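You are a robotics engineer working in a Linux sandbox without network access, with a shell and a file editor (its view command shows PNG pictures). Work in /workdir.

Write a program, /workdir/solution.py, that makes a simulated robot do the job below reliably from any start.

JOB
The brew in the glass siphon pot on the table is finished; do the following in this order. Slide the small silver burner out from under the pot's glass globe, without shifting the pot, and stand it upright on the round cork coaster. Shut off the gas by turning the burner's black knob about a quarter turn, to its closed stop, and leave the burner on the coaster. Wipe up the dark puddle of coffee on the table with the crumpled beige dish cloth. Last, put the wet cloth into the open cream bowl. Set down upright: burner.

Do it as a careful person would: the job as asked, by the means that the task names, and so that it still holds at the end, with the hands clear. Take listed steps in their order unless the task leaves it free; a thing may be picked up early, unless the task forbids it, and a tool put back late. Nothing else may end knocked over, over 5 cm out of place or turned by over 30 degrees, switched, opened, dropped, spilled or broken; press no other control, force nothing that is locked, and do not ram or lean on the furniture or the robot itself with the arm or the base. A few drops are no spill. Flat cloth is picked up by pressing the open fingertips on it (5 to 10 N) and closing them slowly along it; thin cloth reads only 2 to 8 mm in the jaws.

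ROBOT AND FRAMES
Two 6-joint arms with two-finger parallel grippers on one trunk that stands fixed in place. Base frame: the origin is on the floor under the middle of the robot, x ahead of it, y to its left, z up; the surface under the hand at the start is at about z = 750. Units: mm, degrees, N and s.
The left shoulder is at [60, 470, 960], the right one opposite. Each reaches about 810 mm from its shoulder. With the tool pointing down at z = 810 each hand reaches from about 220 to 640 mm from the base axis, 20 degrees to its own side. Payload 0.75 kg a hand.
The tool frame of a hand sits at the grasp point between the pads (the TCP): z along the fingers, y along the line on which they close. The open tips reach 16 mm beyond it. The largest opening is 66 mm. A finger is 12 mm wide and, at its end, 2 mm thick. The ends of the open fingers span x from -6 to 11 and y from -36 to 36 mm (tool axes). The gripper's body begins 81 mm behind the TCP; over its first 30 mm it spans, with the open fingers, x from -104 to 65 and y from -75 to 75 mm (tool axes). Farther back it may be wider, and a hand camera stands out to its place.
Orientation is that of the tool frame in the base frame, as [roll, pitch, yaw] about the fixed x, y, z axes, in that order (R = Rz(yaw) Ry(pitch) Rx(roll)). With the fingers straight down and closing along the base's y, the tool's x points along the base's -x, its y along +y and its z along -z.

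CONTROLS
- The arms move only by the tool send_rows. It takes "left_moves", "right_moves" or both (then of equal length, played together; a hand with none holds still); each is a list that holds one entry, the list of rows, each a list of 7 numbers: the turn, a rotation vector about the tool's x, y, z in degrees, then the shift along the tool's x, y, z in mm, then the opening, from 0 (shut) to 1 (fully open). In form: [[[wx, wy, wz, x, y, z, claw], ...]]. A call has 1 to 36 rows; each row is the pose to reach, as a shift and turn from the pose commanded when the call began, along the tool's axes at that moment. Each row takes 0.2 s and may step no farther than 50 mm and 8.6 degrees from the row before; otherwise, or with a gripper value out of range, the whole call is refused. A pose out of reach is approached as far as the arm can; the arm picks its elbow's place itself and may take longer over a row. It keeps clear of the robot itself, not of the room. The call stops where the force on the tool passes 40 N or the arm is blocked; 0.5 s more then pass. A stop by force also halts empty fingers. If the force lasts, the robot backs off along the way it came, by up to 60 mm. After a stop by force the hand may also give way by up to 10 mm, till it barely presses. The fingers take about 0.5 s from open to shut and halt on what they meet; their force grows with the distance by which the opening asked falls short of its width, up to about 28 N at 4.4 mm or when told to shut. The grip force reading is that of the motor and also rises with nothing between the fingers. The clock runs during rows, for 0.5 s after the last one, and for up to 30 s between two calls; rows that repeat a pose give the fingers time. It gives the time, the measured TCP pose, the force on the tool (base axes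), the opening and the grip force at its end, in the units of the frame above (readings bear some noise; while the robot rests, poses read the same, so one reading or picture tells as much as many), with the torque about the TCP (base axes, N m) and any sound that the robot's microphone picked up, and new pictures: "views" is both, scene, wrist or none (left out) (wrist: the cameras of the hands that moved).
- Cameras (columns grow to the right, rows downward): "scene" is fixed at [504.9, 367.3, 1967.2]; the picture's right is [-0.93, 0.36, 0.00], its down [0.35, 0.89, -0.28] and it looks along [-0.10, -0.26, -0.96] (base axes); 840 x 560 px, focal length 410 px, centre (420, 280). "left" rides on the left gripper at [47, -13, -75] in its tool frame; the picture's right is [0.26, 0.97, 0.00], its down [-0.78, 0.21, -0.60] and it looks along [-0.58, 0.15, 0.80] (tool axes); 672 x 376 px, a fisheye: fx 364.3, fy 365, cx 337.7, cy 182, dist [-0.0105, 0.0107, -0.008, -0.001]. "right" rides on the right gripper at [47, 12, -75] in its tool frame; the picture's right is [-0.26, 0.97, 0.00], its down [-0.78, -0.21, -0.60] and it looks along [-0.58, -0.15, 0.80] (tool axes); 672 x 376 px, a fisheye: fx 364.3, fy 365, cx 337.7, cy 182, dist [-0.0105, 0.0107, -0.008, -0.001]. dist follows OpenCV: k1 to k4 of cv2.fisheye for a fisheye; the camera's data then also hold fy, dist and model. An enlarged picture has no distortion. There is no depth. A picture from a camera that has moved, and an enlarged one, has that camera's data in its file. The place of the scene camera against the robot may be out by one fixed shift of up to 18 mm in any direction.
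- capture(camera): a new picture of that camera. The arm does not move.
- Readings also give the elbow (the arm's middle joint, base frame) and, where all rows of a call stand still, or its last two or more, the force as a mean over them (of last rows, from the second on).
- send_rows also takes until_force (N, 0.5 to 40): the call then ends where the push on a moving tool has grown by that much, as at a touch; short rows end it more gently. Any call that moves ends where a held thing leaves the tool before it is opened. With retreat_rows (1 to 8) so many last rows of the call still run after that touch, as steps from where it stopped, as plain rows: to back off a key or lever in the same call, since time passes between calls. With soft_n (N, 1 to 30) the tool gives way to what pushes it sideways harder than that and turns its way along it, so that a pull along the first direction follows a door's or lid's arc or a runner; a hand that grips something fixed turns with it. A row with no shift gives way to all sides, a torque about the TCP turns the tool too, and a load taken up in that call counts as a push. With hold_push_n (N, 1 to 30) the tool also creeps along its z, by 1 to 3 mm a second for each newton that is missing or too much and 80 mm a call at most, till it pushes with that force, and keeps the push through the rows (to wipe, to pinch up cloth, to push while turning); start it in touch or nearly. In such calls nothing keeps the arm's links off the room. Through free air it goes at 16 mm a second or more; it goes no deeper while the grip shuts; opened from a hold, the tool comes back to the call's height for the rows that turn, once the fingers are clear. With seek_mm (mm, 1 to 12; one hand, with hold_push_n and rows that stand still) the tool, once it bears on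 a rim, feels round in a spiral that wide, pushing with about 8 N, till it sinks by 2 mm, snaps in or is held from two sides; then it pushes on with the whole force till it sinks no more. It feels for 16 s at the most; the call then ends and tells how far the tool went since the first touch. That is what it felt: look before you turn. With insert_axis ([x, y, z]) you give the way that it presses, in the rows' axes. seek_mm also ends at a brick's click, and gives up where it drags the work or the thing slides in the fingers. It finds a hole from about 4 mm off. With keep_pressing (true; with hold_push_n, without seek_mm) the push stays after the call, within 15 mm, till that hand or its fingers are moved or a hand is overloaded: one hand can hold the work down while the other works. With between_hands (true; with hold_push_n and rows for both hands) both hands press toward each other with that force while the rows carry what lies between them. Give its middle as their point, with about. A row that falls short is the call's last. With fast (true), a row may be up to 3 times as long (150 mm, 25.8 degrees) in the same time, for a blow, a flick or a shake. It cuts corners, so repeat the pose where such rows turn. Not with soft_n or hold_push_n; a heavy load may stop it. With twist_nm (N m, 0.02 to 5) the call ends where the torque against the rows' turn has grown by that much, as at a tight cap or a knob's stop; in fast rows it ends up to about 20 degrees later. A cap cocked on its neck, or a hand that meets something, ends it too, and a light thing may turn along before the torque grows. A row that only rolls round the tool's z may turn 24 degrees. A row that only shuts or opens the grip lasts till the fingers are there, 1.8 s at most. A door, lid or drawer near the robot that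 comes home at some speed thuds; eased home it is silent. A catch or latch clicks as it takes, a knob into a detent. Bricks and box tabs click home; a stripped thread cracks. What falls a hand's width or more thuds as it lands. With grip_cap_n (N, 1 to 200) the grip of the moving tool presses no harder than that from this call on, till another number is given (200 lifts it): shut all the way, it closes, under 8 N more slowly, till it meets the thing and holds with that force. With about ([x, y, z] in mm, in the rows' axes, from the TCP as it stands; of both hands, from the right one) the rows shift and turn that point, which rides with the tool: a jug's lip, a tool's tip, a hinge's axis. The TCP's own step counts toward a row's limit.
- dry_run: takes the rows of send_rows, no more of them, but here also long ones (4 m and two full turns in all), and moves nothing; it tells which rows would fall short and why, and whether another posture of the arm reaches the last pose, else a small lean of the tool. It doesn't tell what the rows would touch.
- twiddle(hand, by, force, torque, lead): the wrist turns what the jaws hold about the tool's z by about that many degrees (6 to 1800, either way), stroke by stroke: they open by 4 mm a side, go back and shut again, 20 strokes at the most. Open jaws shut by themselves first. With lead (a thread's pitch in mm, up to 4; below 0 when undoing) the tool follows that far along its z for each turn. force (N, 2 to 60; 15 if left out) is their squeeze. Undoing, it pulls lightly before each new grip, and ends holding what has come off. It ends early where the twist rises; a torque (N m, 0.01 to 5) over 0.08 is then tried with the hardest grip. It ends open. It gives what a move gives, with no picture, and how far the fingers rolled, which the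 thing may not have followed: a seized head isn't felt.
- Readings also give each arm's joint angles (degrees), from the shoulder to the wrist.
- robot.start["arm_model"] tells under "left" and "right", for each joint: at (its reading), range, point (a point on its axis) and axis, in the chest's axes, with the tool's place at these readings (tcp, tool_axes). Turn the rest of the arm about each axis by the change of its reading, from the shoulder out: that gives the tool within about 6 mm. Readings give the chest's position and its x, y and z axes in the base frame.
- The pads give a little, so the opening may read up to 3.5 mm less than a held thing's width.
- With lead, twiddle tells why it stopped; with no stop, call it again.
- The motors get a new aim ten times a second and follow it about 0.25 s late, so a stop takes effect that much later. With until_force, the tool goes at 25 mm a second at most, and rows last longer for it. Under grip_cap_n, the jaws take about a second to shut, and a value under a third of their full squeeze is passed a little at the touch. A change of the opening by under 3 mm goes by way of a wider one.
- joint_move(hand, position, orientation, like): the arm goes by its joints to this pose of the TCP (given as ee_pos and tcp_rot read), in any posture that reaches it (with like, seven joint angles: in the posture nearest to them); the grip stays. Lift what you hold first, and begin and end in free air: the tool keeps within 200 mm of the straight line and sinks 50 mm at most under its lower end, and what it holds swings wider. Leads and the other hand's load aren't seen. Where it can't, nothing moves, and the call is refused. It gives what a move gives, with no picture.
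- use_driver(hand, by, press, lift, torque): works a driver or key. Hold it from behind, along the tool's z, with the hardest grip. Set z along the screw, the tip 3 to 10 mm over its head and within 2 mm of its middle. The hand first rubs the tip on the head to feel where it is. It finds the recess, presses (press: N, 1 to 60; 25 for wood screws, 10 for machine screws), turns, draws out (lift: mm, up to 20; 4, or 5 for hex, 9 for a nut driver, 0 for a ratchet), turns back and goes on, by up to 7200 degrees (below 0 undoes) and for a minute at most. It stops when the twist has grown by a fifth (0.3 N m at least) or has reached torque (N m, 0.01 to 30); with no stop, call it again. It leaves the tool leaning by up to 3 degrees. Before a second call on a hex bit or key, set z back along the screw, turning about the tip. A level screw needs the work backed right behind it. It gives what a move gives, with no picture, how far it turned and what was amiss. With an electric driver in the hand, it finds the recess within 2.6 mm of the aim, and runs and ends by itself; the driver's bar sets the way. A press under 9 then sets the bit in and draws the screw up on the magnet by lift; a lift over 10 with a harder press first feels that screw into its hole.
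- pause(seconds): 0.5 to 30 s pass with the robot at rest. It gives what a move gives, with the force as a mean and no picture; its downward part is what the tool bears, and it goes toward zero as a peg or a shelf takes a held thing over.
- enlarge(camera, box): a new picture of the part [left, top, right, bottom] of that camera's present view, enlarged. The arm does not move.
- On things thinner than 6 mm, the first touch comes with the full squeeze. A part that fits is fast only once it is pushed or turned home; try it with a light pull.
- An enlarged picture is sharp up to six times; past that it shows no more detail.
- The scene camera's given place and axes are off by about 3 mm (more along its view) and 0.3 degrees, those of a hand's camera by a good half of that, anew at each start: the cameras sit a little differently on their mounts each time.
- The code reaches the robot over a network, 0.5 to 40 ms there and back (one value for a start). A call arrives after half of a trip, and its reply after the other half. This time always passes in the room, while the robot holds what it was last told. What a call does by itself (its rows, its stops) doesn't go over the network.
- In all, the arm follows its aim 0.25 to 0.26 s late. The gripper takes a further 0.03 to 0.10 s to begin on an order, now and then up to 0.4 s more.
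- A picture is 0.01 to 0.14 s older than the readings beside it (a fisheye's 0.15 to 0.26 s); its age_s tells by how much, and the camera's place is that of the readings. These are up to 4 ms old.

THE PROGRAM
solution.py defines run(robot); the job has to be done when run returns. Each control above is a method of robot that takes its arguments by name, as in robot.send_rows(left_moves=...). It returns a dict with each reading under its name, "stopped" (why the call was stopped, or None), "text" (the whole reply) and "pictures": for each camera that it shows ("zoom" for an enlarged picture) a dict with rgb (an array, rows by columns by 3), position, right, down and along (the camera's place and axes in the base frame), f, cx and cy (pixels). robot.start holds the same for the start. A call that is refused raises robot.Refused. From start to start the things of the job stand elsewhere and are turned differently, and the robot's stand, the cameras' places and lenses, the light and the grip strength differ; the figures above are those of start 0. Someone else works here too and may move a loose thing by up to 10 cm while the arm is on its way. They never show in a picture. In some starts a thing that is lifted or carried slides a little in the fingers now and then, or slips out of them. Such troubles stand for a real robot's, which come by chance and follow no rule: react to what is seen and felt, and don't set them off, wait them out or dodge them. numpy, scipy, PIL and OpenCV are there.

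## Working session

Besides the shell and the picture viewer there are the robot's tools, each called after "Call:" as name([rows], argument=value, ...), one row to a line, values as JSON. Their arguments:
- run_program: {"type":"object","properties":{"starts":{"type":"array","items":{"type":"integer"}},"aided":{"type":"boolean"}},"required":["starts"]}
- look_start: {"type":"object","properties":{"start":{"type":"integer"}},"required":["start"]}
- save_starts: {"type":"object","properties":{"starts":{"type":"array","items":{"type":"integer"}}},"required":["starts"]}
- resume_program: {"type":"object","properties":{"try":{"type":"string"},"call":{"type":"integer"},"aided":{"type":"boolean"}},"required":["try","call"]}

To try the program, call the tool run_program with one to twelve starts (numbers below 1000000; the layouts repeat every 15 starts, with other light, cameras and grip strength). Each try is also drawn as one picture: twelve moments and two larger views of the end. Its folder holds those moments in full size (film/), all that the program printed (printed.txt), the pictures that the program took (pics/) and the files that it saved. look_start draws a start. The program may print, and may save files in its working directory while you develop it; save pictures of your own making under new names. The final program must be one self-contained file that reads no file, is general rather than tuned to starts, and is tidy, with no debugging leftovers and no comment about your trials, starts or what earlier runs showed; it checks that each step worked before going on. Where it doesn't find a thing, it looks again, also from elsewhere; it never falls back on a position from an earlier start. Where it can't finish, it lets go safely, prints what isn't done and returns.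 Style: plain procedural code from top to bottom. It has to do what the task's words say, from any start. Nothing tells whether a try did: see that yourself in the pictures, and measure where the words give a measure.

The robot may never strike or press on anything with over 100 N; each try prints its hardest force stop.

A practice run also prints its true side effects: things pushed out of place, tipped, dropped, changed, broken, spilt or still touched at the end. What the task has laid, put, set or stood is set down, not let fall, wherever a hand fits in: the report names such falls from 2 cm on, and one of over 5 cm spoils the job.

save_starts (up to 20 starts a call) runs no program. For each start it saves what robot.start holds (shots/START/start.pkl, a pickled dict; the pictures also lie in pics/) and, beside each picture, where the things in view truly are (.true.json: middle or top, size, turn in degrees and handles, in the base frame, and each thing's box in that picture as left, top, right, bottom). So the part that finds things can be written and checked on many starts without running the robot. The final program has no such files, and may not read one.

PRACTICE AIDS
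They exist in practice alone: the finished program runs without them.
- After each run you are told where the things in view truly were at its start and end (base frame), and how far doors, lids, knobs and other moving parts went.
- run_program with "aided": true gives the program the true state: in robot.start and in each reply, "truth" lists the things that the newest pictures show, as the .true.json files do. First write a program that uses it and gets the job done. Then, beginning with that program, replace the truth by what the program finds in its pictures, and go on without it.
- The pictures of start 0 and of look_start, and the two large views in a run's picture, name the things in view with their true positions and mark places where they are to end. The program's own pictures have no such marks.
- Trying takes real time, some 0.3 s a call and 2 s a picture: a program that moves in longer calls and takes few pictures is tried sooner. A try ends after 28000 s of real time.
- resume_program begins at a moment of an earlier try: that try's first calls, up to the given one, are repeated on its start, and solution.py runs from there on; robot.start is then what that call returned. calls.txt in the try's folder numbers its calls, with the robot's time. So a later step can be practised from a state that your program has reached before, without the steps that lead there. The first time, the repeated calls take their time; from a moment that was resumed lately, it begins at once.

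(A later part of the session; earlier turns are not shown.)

View /workdir/pics/a.png

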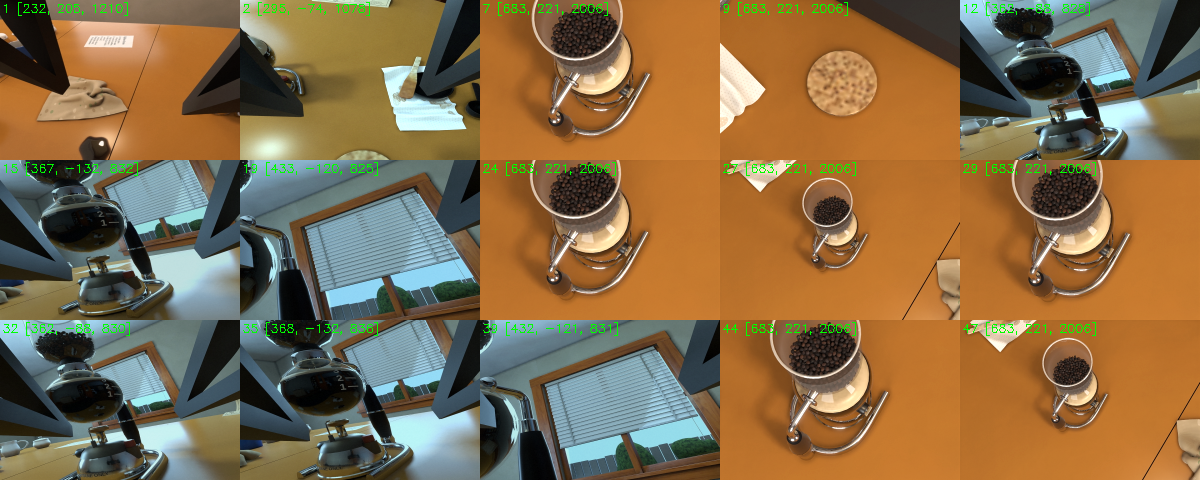

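View /workdir/pics/ends043.png

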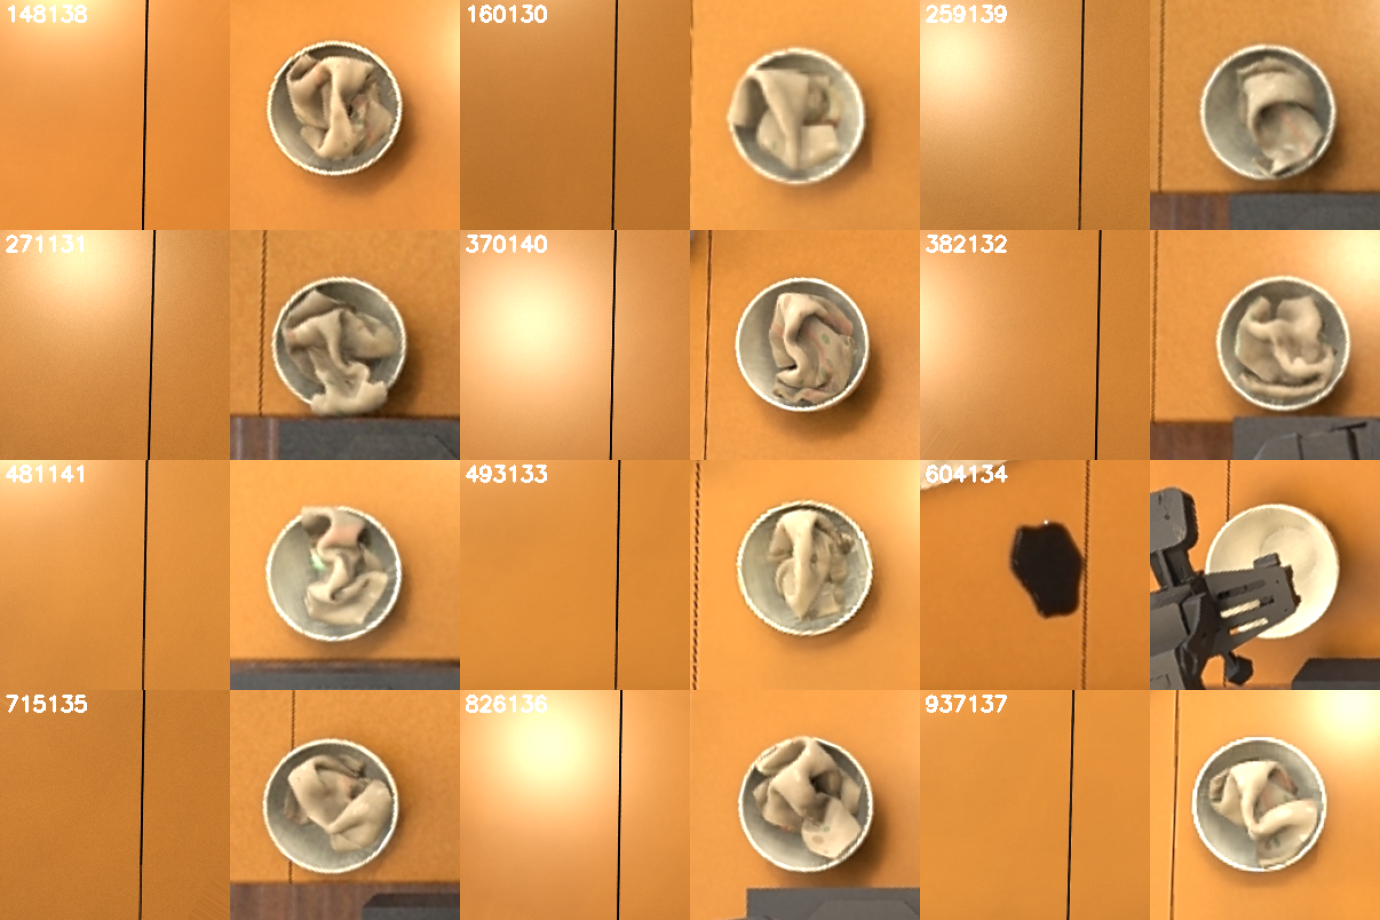

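```bash
cd /workdir; cat dev/vis.py
```

```text
# ---------------------------------------------------------------- cameras

def camera_axes(picture):
    return Rotation.from_matrix(np.array([picture["right"], picture["down"], picture["along"]], float)).as_matrix()


def project(picture, points):
    d = (np.asarray(points, float) - picture["position"]) @ camera_axes(picture).T
    centre = np.array([picture["cx"], picture["cy"]])
    if picture.get("model") != "fisheye":
        return centre + picture["f"] * d[..., :2] / np.maximum(d[..., 2:], 1e-3)
    r = np.linalg.norm(d[..., :2], axis=-1, keepdims=True) + 1e-9
    angle = np.arctan2(r, d[..., 2:])
    bent = angle * (1 + sum(k * angle ** (2 * i + 2) for i, k in enumerate(picture["dist"])))
    return centre + d[..., :2] / r * bent * [picture["f"], picture["fy"]]


def softened(picture, sigma):
    """Colours with the exposure evened out and the shadows lifted, for finding edges."""
    rgb = picture["rgb"].astype(np.float32)
    rgb *= 160.0 / max(np.percentile(rgb.max(axis=2), 90), 20.0)
    return cv2.GaussianBlur(np.sqrt(rgb + 10), (0, 0), sigma)


def sample(image, uv):
    uv = np.asarray(uv, np.float32) - 0.5
    flat = uv.reshape(len(uv), -1, 2)
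    values = cv2.remap(image, flat[..., 0], flat[..., 1], cv2.INTER_LINEAR, borderMode=cv2.BORDER_REPLICATE)
    return values.reshape(uv.shape[:-1] + image.shape[2:])


def nearest_edges(image, uv, normals, reach, signs=0):
    """The strongest edge along each normal, and its strength; a sign tells whether it has to get brighter or darker."""
    steps = np.arange(-reach - 1, reach + 1.1)
    across = uv[:, None] + normals[:, None] * steps[:, None]
    sideways = normals[:, None, ::-1] * [1, -1]
    values = np.mean([sample(image, across + k * sideways) for k in (-4, -2, 0, 2, 4)], axis=0)
    rise, steps = values[:, 2:] - values[:, :-2], steps[1:-1]
    slope = np.linalg.norm(rise, axis=-1) * (rise.sum(axis=-1) * np.reshape(signs, (-1, 1)) >= 0)
    best = np.argmax(np.sqrt(slope) * np.exp(-0.5 * (steps / reach) ** 2), axis=1).clip(1, len(steps) - 2)
    a, b, c = (slope[np.arange(len(best)), best + k] for k in (-1, 0, 1))
    offset = steps[best] + np.clip(0.5 * (a - c) / np.minimum(a - 2 * b + c, -1e-6), -1, 1)
    return uv + normals * offset[:, None], b


def edge_maps(picture, sigma, hidden=None):
    """For twelve directions, how clearly each pixel lies on an edge with that normal; one pixel of border."""
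    image = softened(picture, sigma)
    gx, gy = (cv2.Sobel(image, -1, *order) * sigma / 8 for order in ((1, 0), (0, 1)))
    xx, xy, yy = (gx * gx).sum(axis=2), (gx * gy).sum(axis=2), (gy * gy).sum(axis=2)
    maps = []
    for a in np.arange(12) * np.pi / 12:
        across = np.maximum(xx * np.cos(a) ** 2 + xy * np.sin(2 * a) + yy * np.sin(a) ** 2, 0)
        clear = np.sqrt(across) - 2 * np.sqrt(np.maximum(xx + yy - across, 0))
        maps.append(np.sqrt(np.clip(clear - 0.03, 0, 0.6)))
    maps = np.array(maps, np.float32)
    if hidden is not None:
        maps[:, hidden > 0] = maps.mean()
    return np.pad(maps, ((0, 0), (1, 1), (1, 1)), constant_values=maps.mean())


def edge_score(maps, uv, normals):
    """Mean edge evidence at outline points uv[..., n, 2]."""
    which = np.round(np.arctan2(normals[..., 1], normals[..., 0]) / np.pi * 12).astype(int) % 12
    at = (uv + 1).astype(int)
    return maps[which, at[..., 1].clip(0, maps.shape[1] - 1), at[..., 0].clip(0, maps.shape[2] - 1)].mean(axis=-1)


def in_view(picture, uv, margin=4):
    height, width = picture["rgb"].shape[:2]
    return (uv > margin).all(axis=-1) & (uv < [width - margin, height - margin]).all(axis=-1)


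def present_view(camera):
    """The camera's data as it stands now, without a new picture."""
    view = dict(state["lens"][camera])
    if camera != "scene":
        (p0, R0), (p, R) = state["first pose"][camera], pose(camera)
        view["position"] = p + R @ (R0.T @ (view["position"] - p0) + state["mount"][camera])
        view["right"], view["down"], view["along"] = camera_axes(view) @ R0 @ R.T
    return view


def close_up(camera, points):
    """An enlarged picture that covers these points, as far as the camera sees them."""
    view = present_view(camera)
    height, width = view["rgb"].shape[:2]
    uv = project(view, points)
    size = np.clip(np.ptp(uv, axis=0), 90, [width, height])
    corner = np.clip((uv.min(axis=0) + uv.max(axis=0) - size) / 2, 0, [width, height] - size)
    picture = call("enlarge", camera=camera, box=[int(v) for v in np.r_[corner, corner + size]])["pictures"]["zoom"]
    if camera != "scene":
        picture["position"] = view["position"]
    return picture


def ball(centre, radius):
    corners = np.stack(np.meshgrid(*[[-1, 0, 1]] * 3), axis=-1).reshape(-1, 3)
    return centre + radius * corners / np.maximum(np.linalg.norm(corners, axis=1), 1)[:, None]


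# A finger's corners in the tool frame, y counted outward from its pad.
FINGER = np.array([(-1.5, 0, 16.2), (8.25, 0, 16.2), (8.25, 2.2, 16.2), (-1.5, 2.2, 16.2), (-16, 4, -25), (13.3, 14.2, -10),
                   (-27, 7, -52), (-24, 26, -45), (19, 5, -35), (19, 24, -35), (29, 7, -48), (29, 27, -46)])


def fingers(hand):
    """The corners of both fingers in the base frame."""
    p, R = pose(hand)
    half = opening(hand) / 2
    return [((FINGER + [0, half, 0]) * [1, side, 1]) @ R.T + p for side in (1, -1)]


def finger_mask(picture, hand):
    mask = np.zeros(picture["rgb"].shape[:2], np.uint8)
    for corners in fingers(hand):
        points = np.concatenate([corners[:4].mean(axis=0) * (1 - s) + corners * s for s in (0.5, 0.75, 1.0)])
        points = points[(points - picture["position"]) @ camera_axes(picture)[2] > 12]
        cv2.fillConvexPoly(mask, cv2.convexHull(project(picture, points).astype(np.int32)), 1)
    return cv2.dilate(mask, np.ones((13, 13), np.uint8))


def calibrate_camera(hand):
    """Find where the hand's camera sits on its mount, from the edges of the open fingers."""
    ends = np.array([[corners[a] + (corners[b] - corners[a]) * (s + d) for d in (0, 0.01)] for corners in fingers(hand)
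                     for a, b, shares in ((0, 4, np.linspace(0.03, 0.9, 30)), (0, 1, np.linspace(0.15, 0.85, 14)),
                                          (2, 5, np.linspace(0.05, 0.9, 22))) for s in shares])
    picture = close_up(hand, np.concatenate([ball(end, 5) for end in ends[::4, 0]]))
    along = np.diff(project(picture, ends), axis=1)[:, 0]
    normals = along[:, ::-1] * [1, -1] / np.linalg.norm(along, axis=1)[:, None]
    grid = np.stack(np.meshgrid(*[np.arange(-6, 6.1, 0.6)] * 3), axis=-1).reshape(-1, 3)
    shift = grid[edge_score(edge_maps(picture, 2.0), project(picture, ends[:, 0] - grid[:, None]), normals).argmax()]
    image = softened(picture, 1.0)
    for reach in (6, 4, 3):
        seen, strength = nearest_edges(image, project(picture, ends[:, 0] - shift), normals, reach)
        fit = least_squares(lambda x: ((project(picture, ends[:, 0] - x) - seen) * normals).sum(axis=1)
                            * np.minimum(strength, 1), shift, loss="cauchy", f_scale=reach / 4)
        shift = fit.x
    if np.mean((np.abs(fit.fun) < 1.5) & (strength > 0.4)) < 0.6:
        return False
    state["mount"][hand] = state["mount"][hand] + pose(hand)[1].T @ shift
    return True


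# ---------------------------------------------------------------- the burner and the pot in a hand's camera

# Round parts as (origin, axis, [(height, radius), ...]), from the middle of the burner's foot; the knob points along y.
BURNER = {
    "sole": ((0, 0, 0), 2, [(0.4, 40.9), (2.9, 40.9)]),
    "ring": ((0, 0, 0), 2, [(2.9, 41.5), (5.5, 41.5)]),
    "body": ((0, 0, 0), 2, [(5.5, 40.7), (16, 39.9), (27, 36.8), (36.8, 31.4)]),
    "cap": ((0, 0, 0), 2, [(36.8, 31.4), (44, 27.8), (49.5, 22.4), (51.5, 17.6)]),
    "stem": ((0, 0, 0), 2, [(51, 5.0), (73, 5.0)]),
    "head": ((0, 0, 0), 2, [(71.1, 7.2), (73.7, 12.5), (77.7, 12.9), (80.3, 10.8)]),
    "knob": ((0, 0, 39), 1, [(30.6, 8.0), (40.7, 8.2), (42.5, 7.9)]),
    "igniter": ((0, -33.1, 0), 2, [(40.4, 6.0), (48.9, 6.1), (50, 5.0)]),
    "socket": ((0, -33.1, 0), 2, [(20, 7.7), (40.4, 7.7)]),
}
POT = {
    "globe": ((0, 0, 0), 2, [(137.6 + 47.7 * np.sin(a), 47.7 * np.cos(a)) for a in np.radians(np.linspace(-88, 20, 19))]),
}
# The heights of a part between which its outline is a real edge.
REAL_EDGE = {"sole": (0, 1), "ring": (0, 4), "body": (8, 34), "globe": (0, 150), "socket": (24, 39)}
# The two edges of the black sole look alike, and like those of a chrome stripe, but for their sign.
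BRIGHTER_OUTSIDE = {"sole": 1, "ring": -1}


def part_vertices(part):
    origin, axis, profile = part
    angles = np.arange(48) * np.pi / 24
    h, r = np.repeat(np.array(profile, float), 48, axis=0).T
    a, b = r * np.tile(np.cos(angles), len(profile)), r * np.tile(np.sin(angles), len(profile))
    return np.column_stack([a, b, h] if axis == 2 else [a, h, b]) + origin


def within_part(part, points, margin):
    origin, axis, profile = part
    d = points - origin
    h = d[..., axis]
    radius = np.interp(h, *np.array(profile, float).T, left=-1, right=-1)
    return (radius > 0) & ((d ** 2).sum(axis=-1) - h ** 2 < (radius + margin) ** 2)


def outline(picture, bodies, spacing, hidden=None):
    """Points on the visible outlines of bodies [(parts, place, axes), ...]: in their body, its index, normals, part."""
    found = []
    for index, (parts, p, R) in enumerate(bodies):
        for name, part in parts.items():
            vertices = part_vertices(part)
            uv = project(picture, vertices @ R.T + p)
            hull = ConvexHull(uv).vertices
            hull = np.r_[hull, hull[0]]
            arc = np.r_[0, np.cumsum(np.linalg.norm(np.diff(uv[hull], axis=0), axis=1))]
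            marks = np.arange(0, min(arc[-1], 4000), spacing)
            i = np.searchsorted(arc, marks, "right") - 1
            share = ((marks - arc[i]) / (arc[i + 1] - arc[i]))[:, None]
            points = vertices[hull[i]] * (1 - share) + vertices[hull[i + 1]] * share
            along = uv[hull[i + 1]] - uv[hull[i]]
            normals = along[:, ::-1] * [1, -1] / np.linalg.norm(along, axis=1)[:, None]
            world = points @ R.T + p
            sight = picture["position"] - world
            sight /= np.linalg.norm(sight, axis=1)[:, None]
            rays = world[:, None] + sight[:, None] * np.r_[0:10:1.0, 10:130:3.0][:, None]
            low, high = REAL_EDGE.get(name, (-1e3, 1e3))
            keep = in_view(picture, project(picture, world)) & (points[:, 2] > low) & (points[:, 2] < high)
            for other_parts, other_p, other_R in bodies:
                for other, shape in other_parts.items():
                    if other != name:
                        margin = -0.4 if (name, other) == ("cap", "body") else 0.3
                        keep &= ~within_part(shape, (rays - other_p) @ other_R, margin).any(axis=1)
            if hidden is not None:
                keep &= sample(hidden, project(picture, world)[:, None])[:, 0] == 0
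            found += [(x, index, n, name) for x, n in zip(points[keep], normals[keep])]
    if len(found) < 30:
        return None
    return [np.array(column) for column in zip(*found)]


def placed(bodies, points, index):
    return np.einsum("nij,nj->ni", np.array([b[2] for b in bodies])[index], points) + np.array([b[1] for b in bodies])[index]


def nudged(bodies, x):
    """All bodies turned by x[:3] and shifted by x[3:6]; the pot also slides on the table by x[6:8]."""
    pivot, Q = bodies[0][1] + bodies[0][2] @ [0, 0, 55], turn(x[:3])
    result = []
    for k, (parts, p, R) in enumerate(bodies):
        if k and len(x) > 6:
            p = p + R @ [x[6], x[7], 0]
        result.append((parts, pivot + Q @ (p - pivot) + x[3:6], Q @ R))
    return result


def line_of_sight(picture, bodies):
    """Direction from the camera to the burner, and pixels per mm there."""
    sight = bodies[0][1] + bodies[0][2] @ [0, 0, 55] - picture["position"]
    return sight / np.linalg.norm(sight), picture["f"] / (sight @ camera_axes(picture)[2])


def steel_shares(picture, burner, shifts):
    """How much of the near side of the burner's cap shows dull steel, with the picture shifted by each of these pixels."""
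    if "steel" not in picture:
        r, g, b = np.moveaxis(softened(picture, 1.5) ** 2 - 10, -1, 0)
        picture["steel"] = np.float32((r > 22) & (r < 135) & (g > 0.64 * r) & (g < 0.98 * r) & (b > 0.36 * r) & (b < 0.88 * r))
    _, p, R = burner
    toward = heading_of((picture["position"] - p) @ R)
    points = [r * level(toward + a) + h * UP for a in range(-64, 65, 16) for h, r in ((44, 27.8), (47, 25), (49.5, 22.4))]
    return sample(picture["steel"], project(picture, points @ R.T + p) + shifts[:, None]).mean(axis=1)


def rough_match(picture, maps, bodies, reach, step, rolls, depths, yaws):
    """Try shifts of up to reach mm with each roll, depth and yaw: [(score, bodies), ...], the best first."""
    sight, scale = line_of_sight(picture, bodies)
    grid = np.arange(-reach, reach + 0.01, step)
    shifts = np.stack(np.meshgrid(grid, grid), axis=-1).reshape(-1, 2)
    shifts = shifts[steel_shares(picture, bodies[0], shifts * scale) > 0.25]
    axes = camera_axes(picture)[:2]
    results = []
    for yaw in yaws if len(shifts) else []:
        turned = nudged(bodies, np.r_[bodies[0][2][:, 2] * yaw, 0, 0, 0])
        edge = outline(picture, turned, 3.0 * scale)
        if edge is None:
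            continue
        points, index, normals, _ = (column[~np.isin(edge[3], list(BRIGHTER_OUTSIDE))] for column in edge)
        for roll in rolls:
            for depth in depths:
                guess = nudged(turned, np.r_[sight * roll, sight * depth])
                pixels = line_of_sight(picture, guess)[1]
                score = edge_score(maps, project(picture, placed(guess, points, index)) + shifts[:, None] * pixels, normals)
                results.append((score.max(), nudged(guess, np.r_[0, 0, 0, shifts[score.argmax()] @ axes])))
    return sorted(results, key=lambda r: -r[0])


def fine_match(picture, image, bodies, upright, hidden):
    """The bodies with their outline pulled onto the edges."""
    scale = line_of_sight(picture, bodies)[1]
    for step, reach in enumerate((2.0, 1.5, 1.2, 1.0, 0.8)):
        edge = outline(picture, bodies, 1.2 * scale, hidden)
        if edge is None:
            break
        points, index, normals, names = edge
        seen, strength = nearest_edges(image, project(picture, placed(bodies, points, index)), normals,
                                       max(2, round(reach * scale)), [BRIGHTER_OUTSIDE.get(name, 0) for name in names])
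        weight = np.minimum(strength / 0.8, 1) * np.where(index == 0, 1.0, 0.6)

        def misses(x):
            moved = nudged(bodies, x)
            off = ((project(picture, placed(moved, points, index)) - seen) * normals).sum(axis=1) / scale
            off = np.sign(off) * reach / 4 * np.sqrt(np.log1p((off * 4 / reach) ** 2))
            return np.r_[off * weight, 0.1 * np.degrees(moved[0][2][:, 2] - upright), 0.02 * x[:6], 0.3 * x[6:]]

        size = 8 if len(bodies) > 1 and step >= 2 else 6
        bodies = nudged(bodies, least_squares(misses, np.zeros(size), max_nfev=12).x)
    return bodies


def match_quality(picture, image, maps, bodies, hidden):
    """The share of the burner's outline that lies on a like edge; less where its cap has not the colour of steel."""
    scale = line_of_sight(picture, bodies)[1]
    edge = outline(picture, bodies, 1.2 * scale, hidden)
    if edge is None:
        return 0.0
    points, index, normals, names = edge
    uv = project(picture, placed(bodies, points, index))
    signs = np.array([BRIGHTER_OUTSIDE.get(name, 0) for name in names])
    seen, strength = nearest_edges(image, uv, normals, max(4, round(2.5 * scale)), signs)
    on_edge = (np.linalg.norm(seen - uv, axis=1) < max(1.0, 0.45 * scale)) & (strength > 0.25)
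    on_edge &= edge_score(maps, uv[:, None], normals[:, None]) > 0.1
    telling = np.isin(names, ["cap", "knob", "head", "stem", "igniter"]) | (on_edge & (signs != 0))
    steel = steel_shares(picture, bodies[0], np.zeros((1, 2)))[0]
    return on_edge[telling].sum() / max(telling.sum(), 170) * min(steel / 0.6, 1)


def match(picture, bodies, reach, hidden, yaws):
    """Find the bodies within about reach mm of where they are expected. Gives them and the quality of the match."""
    upright, scale = bodies[0][2][:, 2], line_of_sight(picture, bodies)[1]
    maps = edge_maps(picture, max(1.5, 0.7 * scale), hidden)
    depths = np.arange(-min(reach // 10, 3), min(reach // 10, 3) + 1) * 9.0
    tiles = [0] if reach < 25 else [-reach * 2 / 3, 0, reach * 2 / 3]
    first = []
    for shift in [(u, v) @ camera_axes(picture)[:2] for u in tiles for v in tiles]:
        first += rough_match(picture, maps, nudged(bodies, np.r_[0, 0, 0, shift]), reach / len(tiles), 1.5,
                             (-6, -3, 0, 3, 6), depths, yaws)[:6 if len(tiles) == 1 else 3]
    second = [rough_match(picture, maps, b, 2.1, 0.7, (-1.5, 0, 1.5), (-4, 0, 4), (-4, 0, 4))[:1]
              for _, b in sorted(first, key=lambda r: -r[0])[:7]]
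    image, sharp = softened(picture, 1.0), edge_maps(picture, max(1.0, 0.25 * scale), hidden)
    fits = [fine_match(picture, image, b, upright, hidden) for _, b in sorted(sum(second, []), key=lambda r: -r[0])[:4]]
    return max([(b, match_quality(picture, image, sharp, b, hidden)) for b in fits], key=lambda f: f[1], default=(bodies, 0.0))
```

```bash
cd /workdir; cat dev/off.py; cat dev/mk.sh; cat runs/043_start604134/printed.txt; ls runs/043_start604134 runs/043_start604134/pics | head -100
```

```text
import pickle,json,glob,sys
for f in ('core','vis','scene','dbg'):
    try: exec(open(f'/workdir/dev/{f}.py').read())
    except FileNotFoundError: pass
def start(s):
    st=pickle.load(open(f'/workdir/shots/{s}/start.pkl','rb'))
    T={}
    for f in glob.glob(f'/workdir/shots/{s}/pics/*.true.json'):
        j=json.load(open(f)); j=j if isinstance(j,list) else j.get('things',j)
        for t in j: T[t['name']]=t
    class Rb: start=st
    begin(Rb)
    return st,T
def ld(p): return pickle.load(open(p,'rb'))
def ldpic(f):
    j=json.load(open(f[:-4]+'.json')); j['rgb']=cv2.imread(f)[:,:,::-1].copy()
    for k in ('position','right','down','along'): j[k]=np.array(j[k],float)
    return j
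#!/bin/bash
cd /workdir
if [ "$1" = final ]; then cat dev/head.py dev/core.py dev/vis.py dev/scene.py dev/job.py > solution.py
else cat dev/core.py dev/vis.py dev/scene.py dev/job.py dev/dbg.py dev/log.py $1 > solution.py; fi
python3 -c "import ast;ast.parse(open('solution.py').read())" && wc -l solution.py; date
Stopping: the burner does not get onto the coaster. Not done: burner onto the coaster; gas shut off; puddle wiped up; cloth into the bowl; burner left on the coaster.
runs/043_start604134:
calls.txt
film
film.png
pics
printed.txt
solution.py

runs/043_start604134/pics:
000_left.json
000_left.png
000_right.json
000_right.png
000_scene.json
000_scene.png
001_zoom.json
001_zoom.png
002_zoom.json
002_zoom.png
006_scene.json
006_scene.png
007_zoom.json
007_zoom.png
008_scene.json
008_scene.png
009_zoom.json
009_zoom.png
012_zoom.json
012_zoom.png
015_zoom.json
015_zoom.png
019_zoom.json
019_zoom.png
024_zoom.json
024_zoom.png
027_zoom.json
027_zoom.png
028_scene.json
028_scene.png
029_zoom.json
029_zoom.png
032_zoom.json
032_zoom.png
035_zoom.json
035_zoom.png
039_zoom.json
039_zoom.png
044_zoom.json
044_zoom.png
047_zoom.json
047_zoom.png
048_scene.json
048_scene.png
049_zoom.json
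049_zoom.png
052_zoom.json
052_zoom.png
055_zoom.json
055_zoom.png
058_zoom.json
058_zoom.png
059_zoom.json
059_zoom.png
062_zoom.json
062_zoom.png
063_scene.json
063_scene.png
064_zoom.json
064_zoom.png
067_zoom.json
067_zoom.png
070_zoom.json
070_zoom.png
073_zoom.json
073_zoom.png
074_zoom.json
074_zoom.png
077_zoom.json
077_zoom.png
078_scene.json
078_scene.png
079_zoom.json
079_zoom.png
082_zoom.json
082_zoom.png
085_zoom.json
085_zoom.png
088_zoom.json
088_zoom.png
089_zoom.json
089_zoom.png
092_zoom.json
092_zoom.png
093_scene.json
093_scene.png
094_zoom.json
094_zoom.png
097_zoom.json
097_zoom.png
100_zoom.json
```

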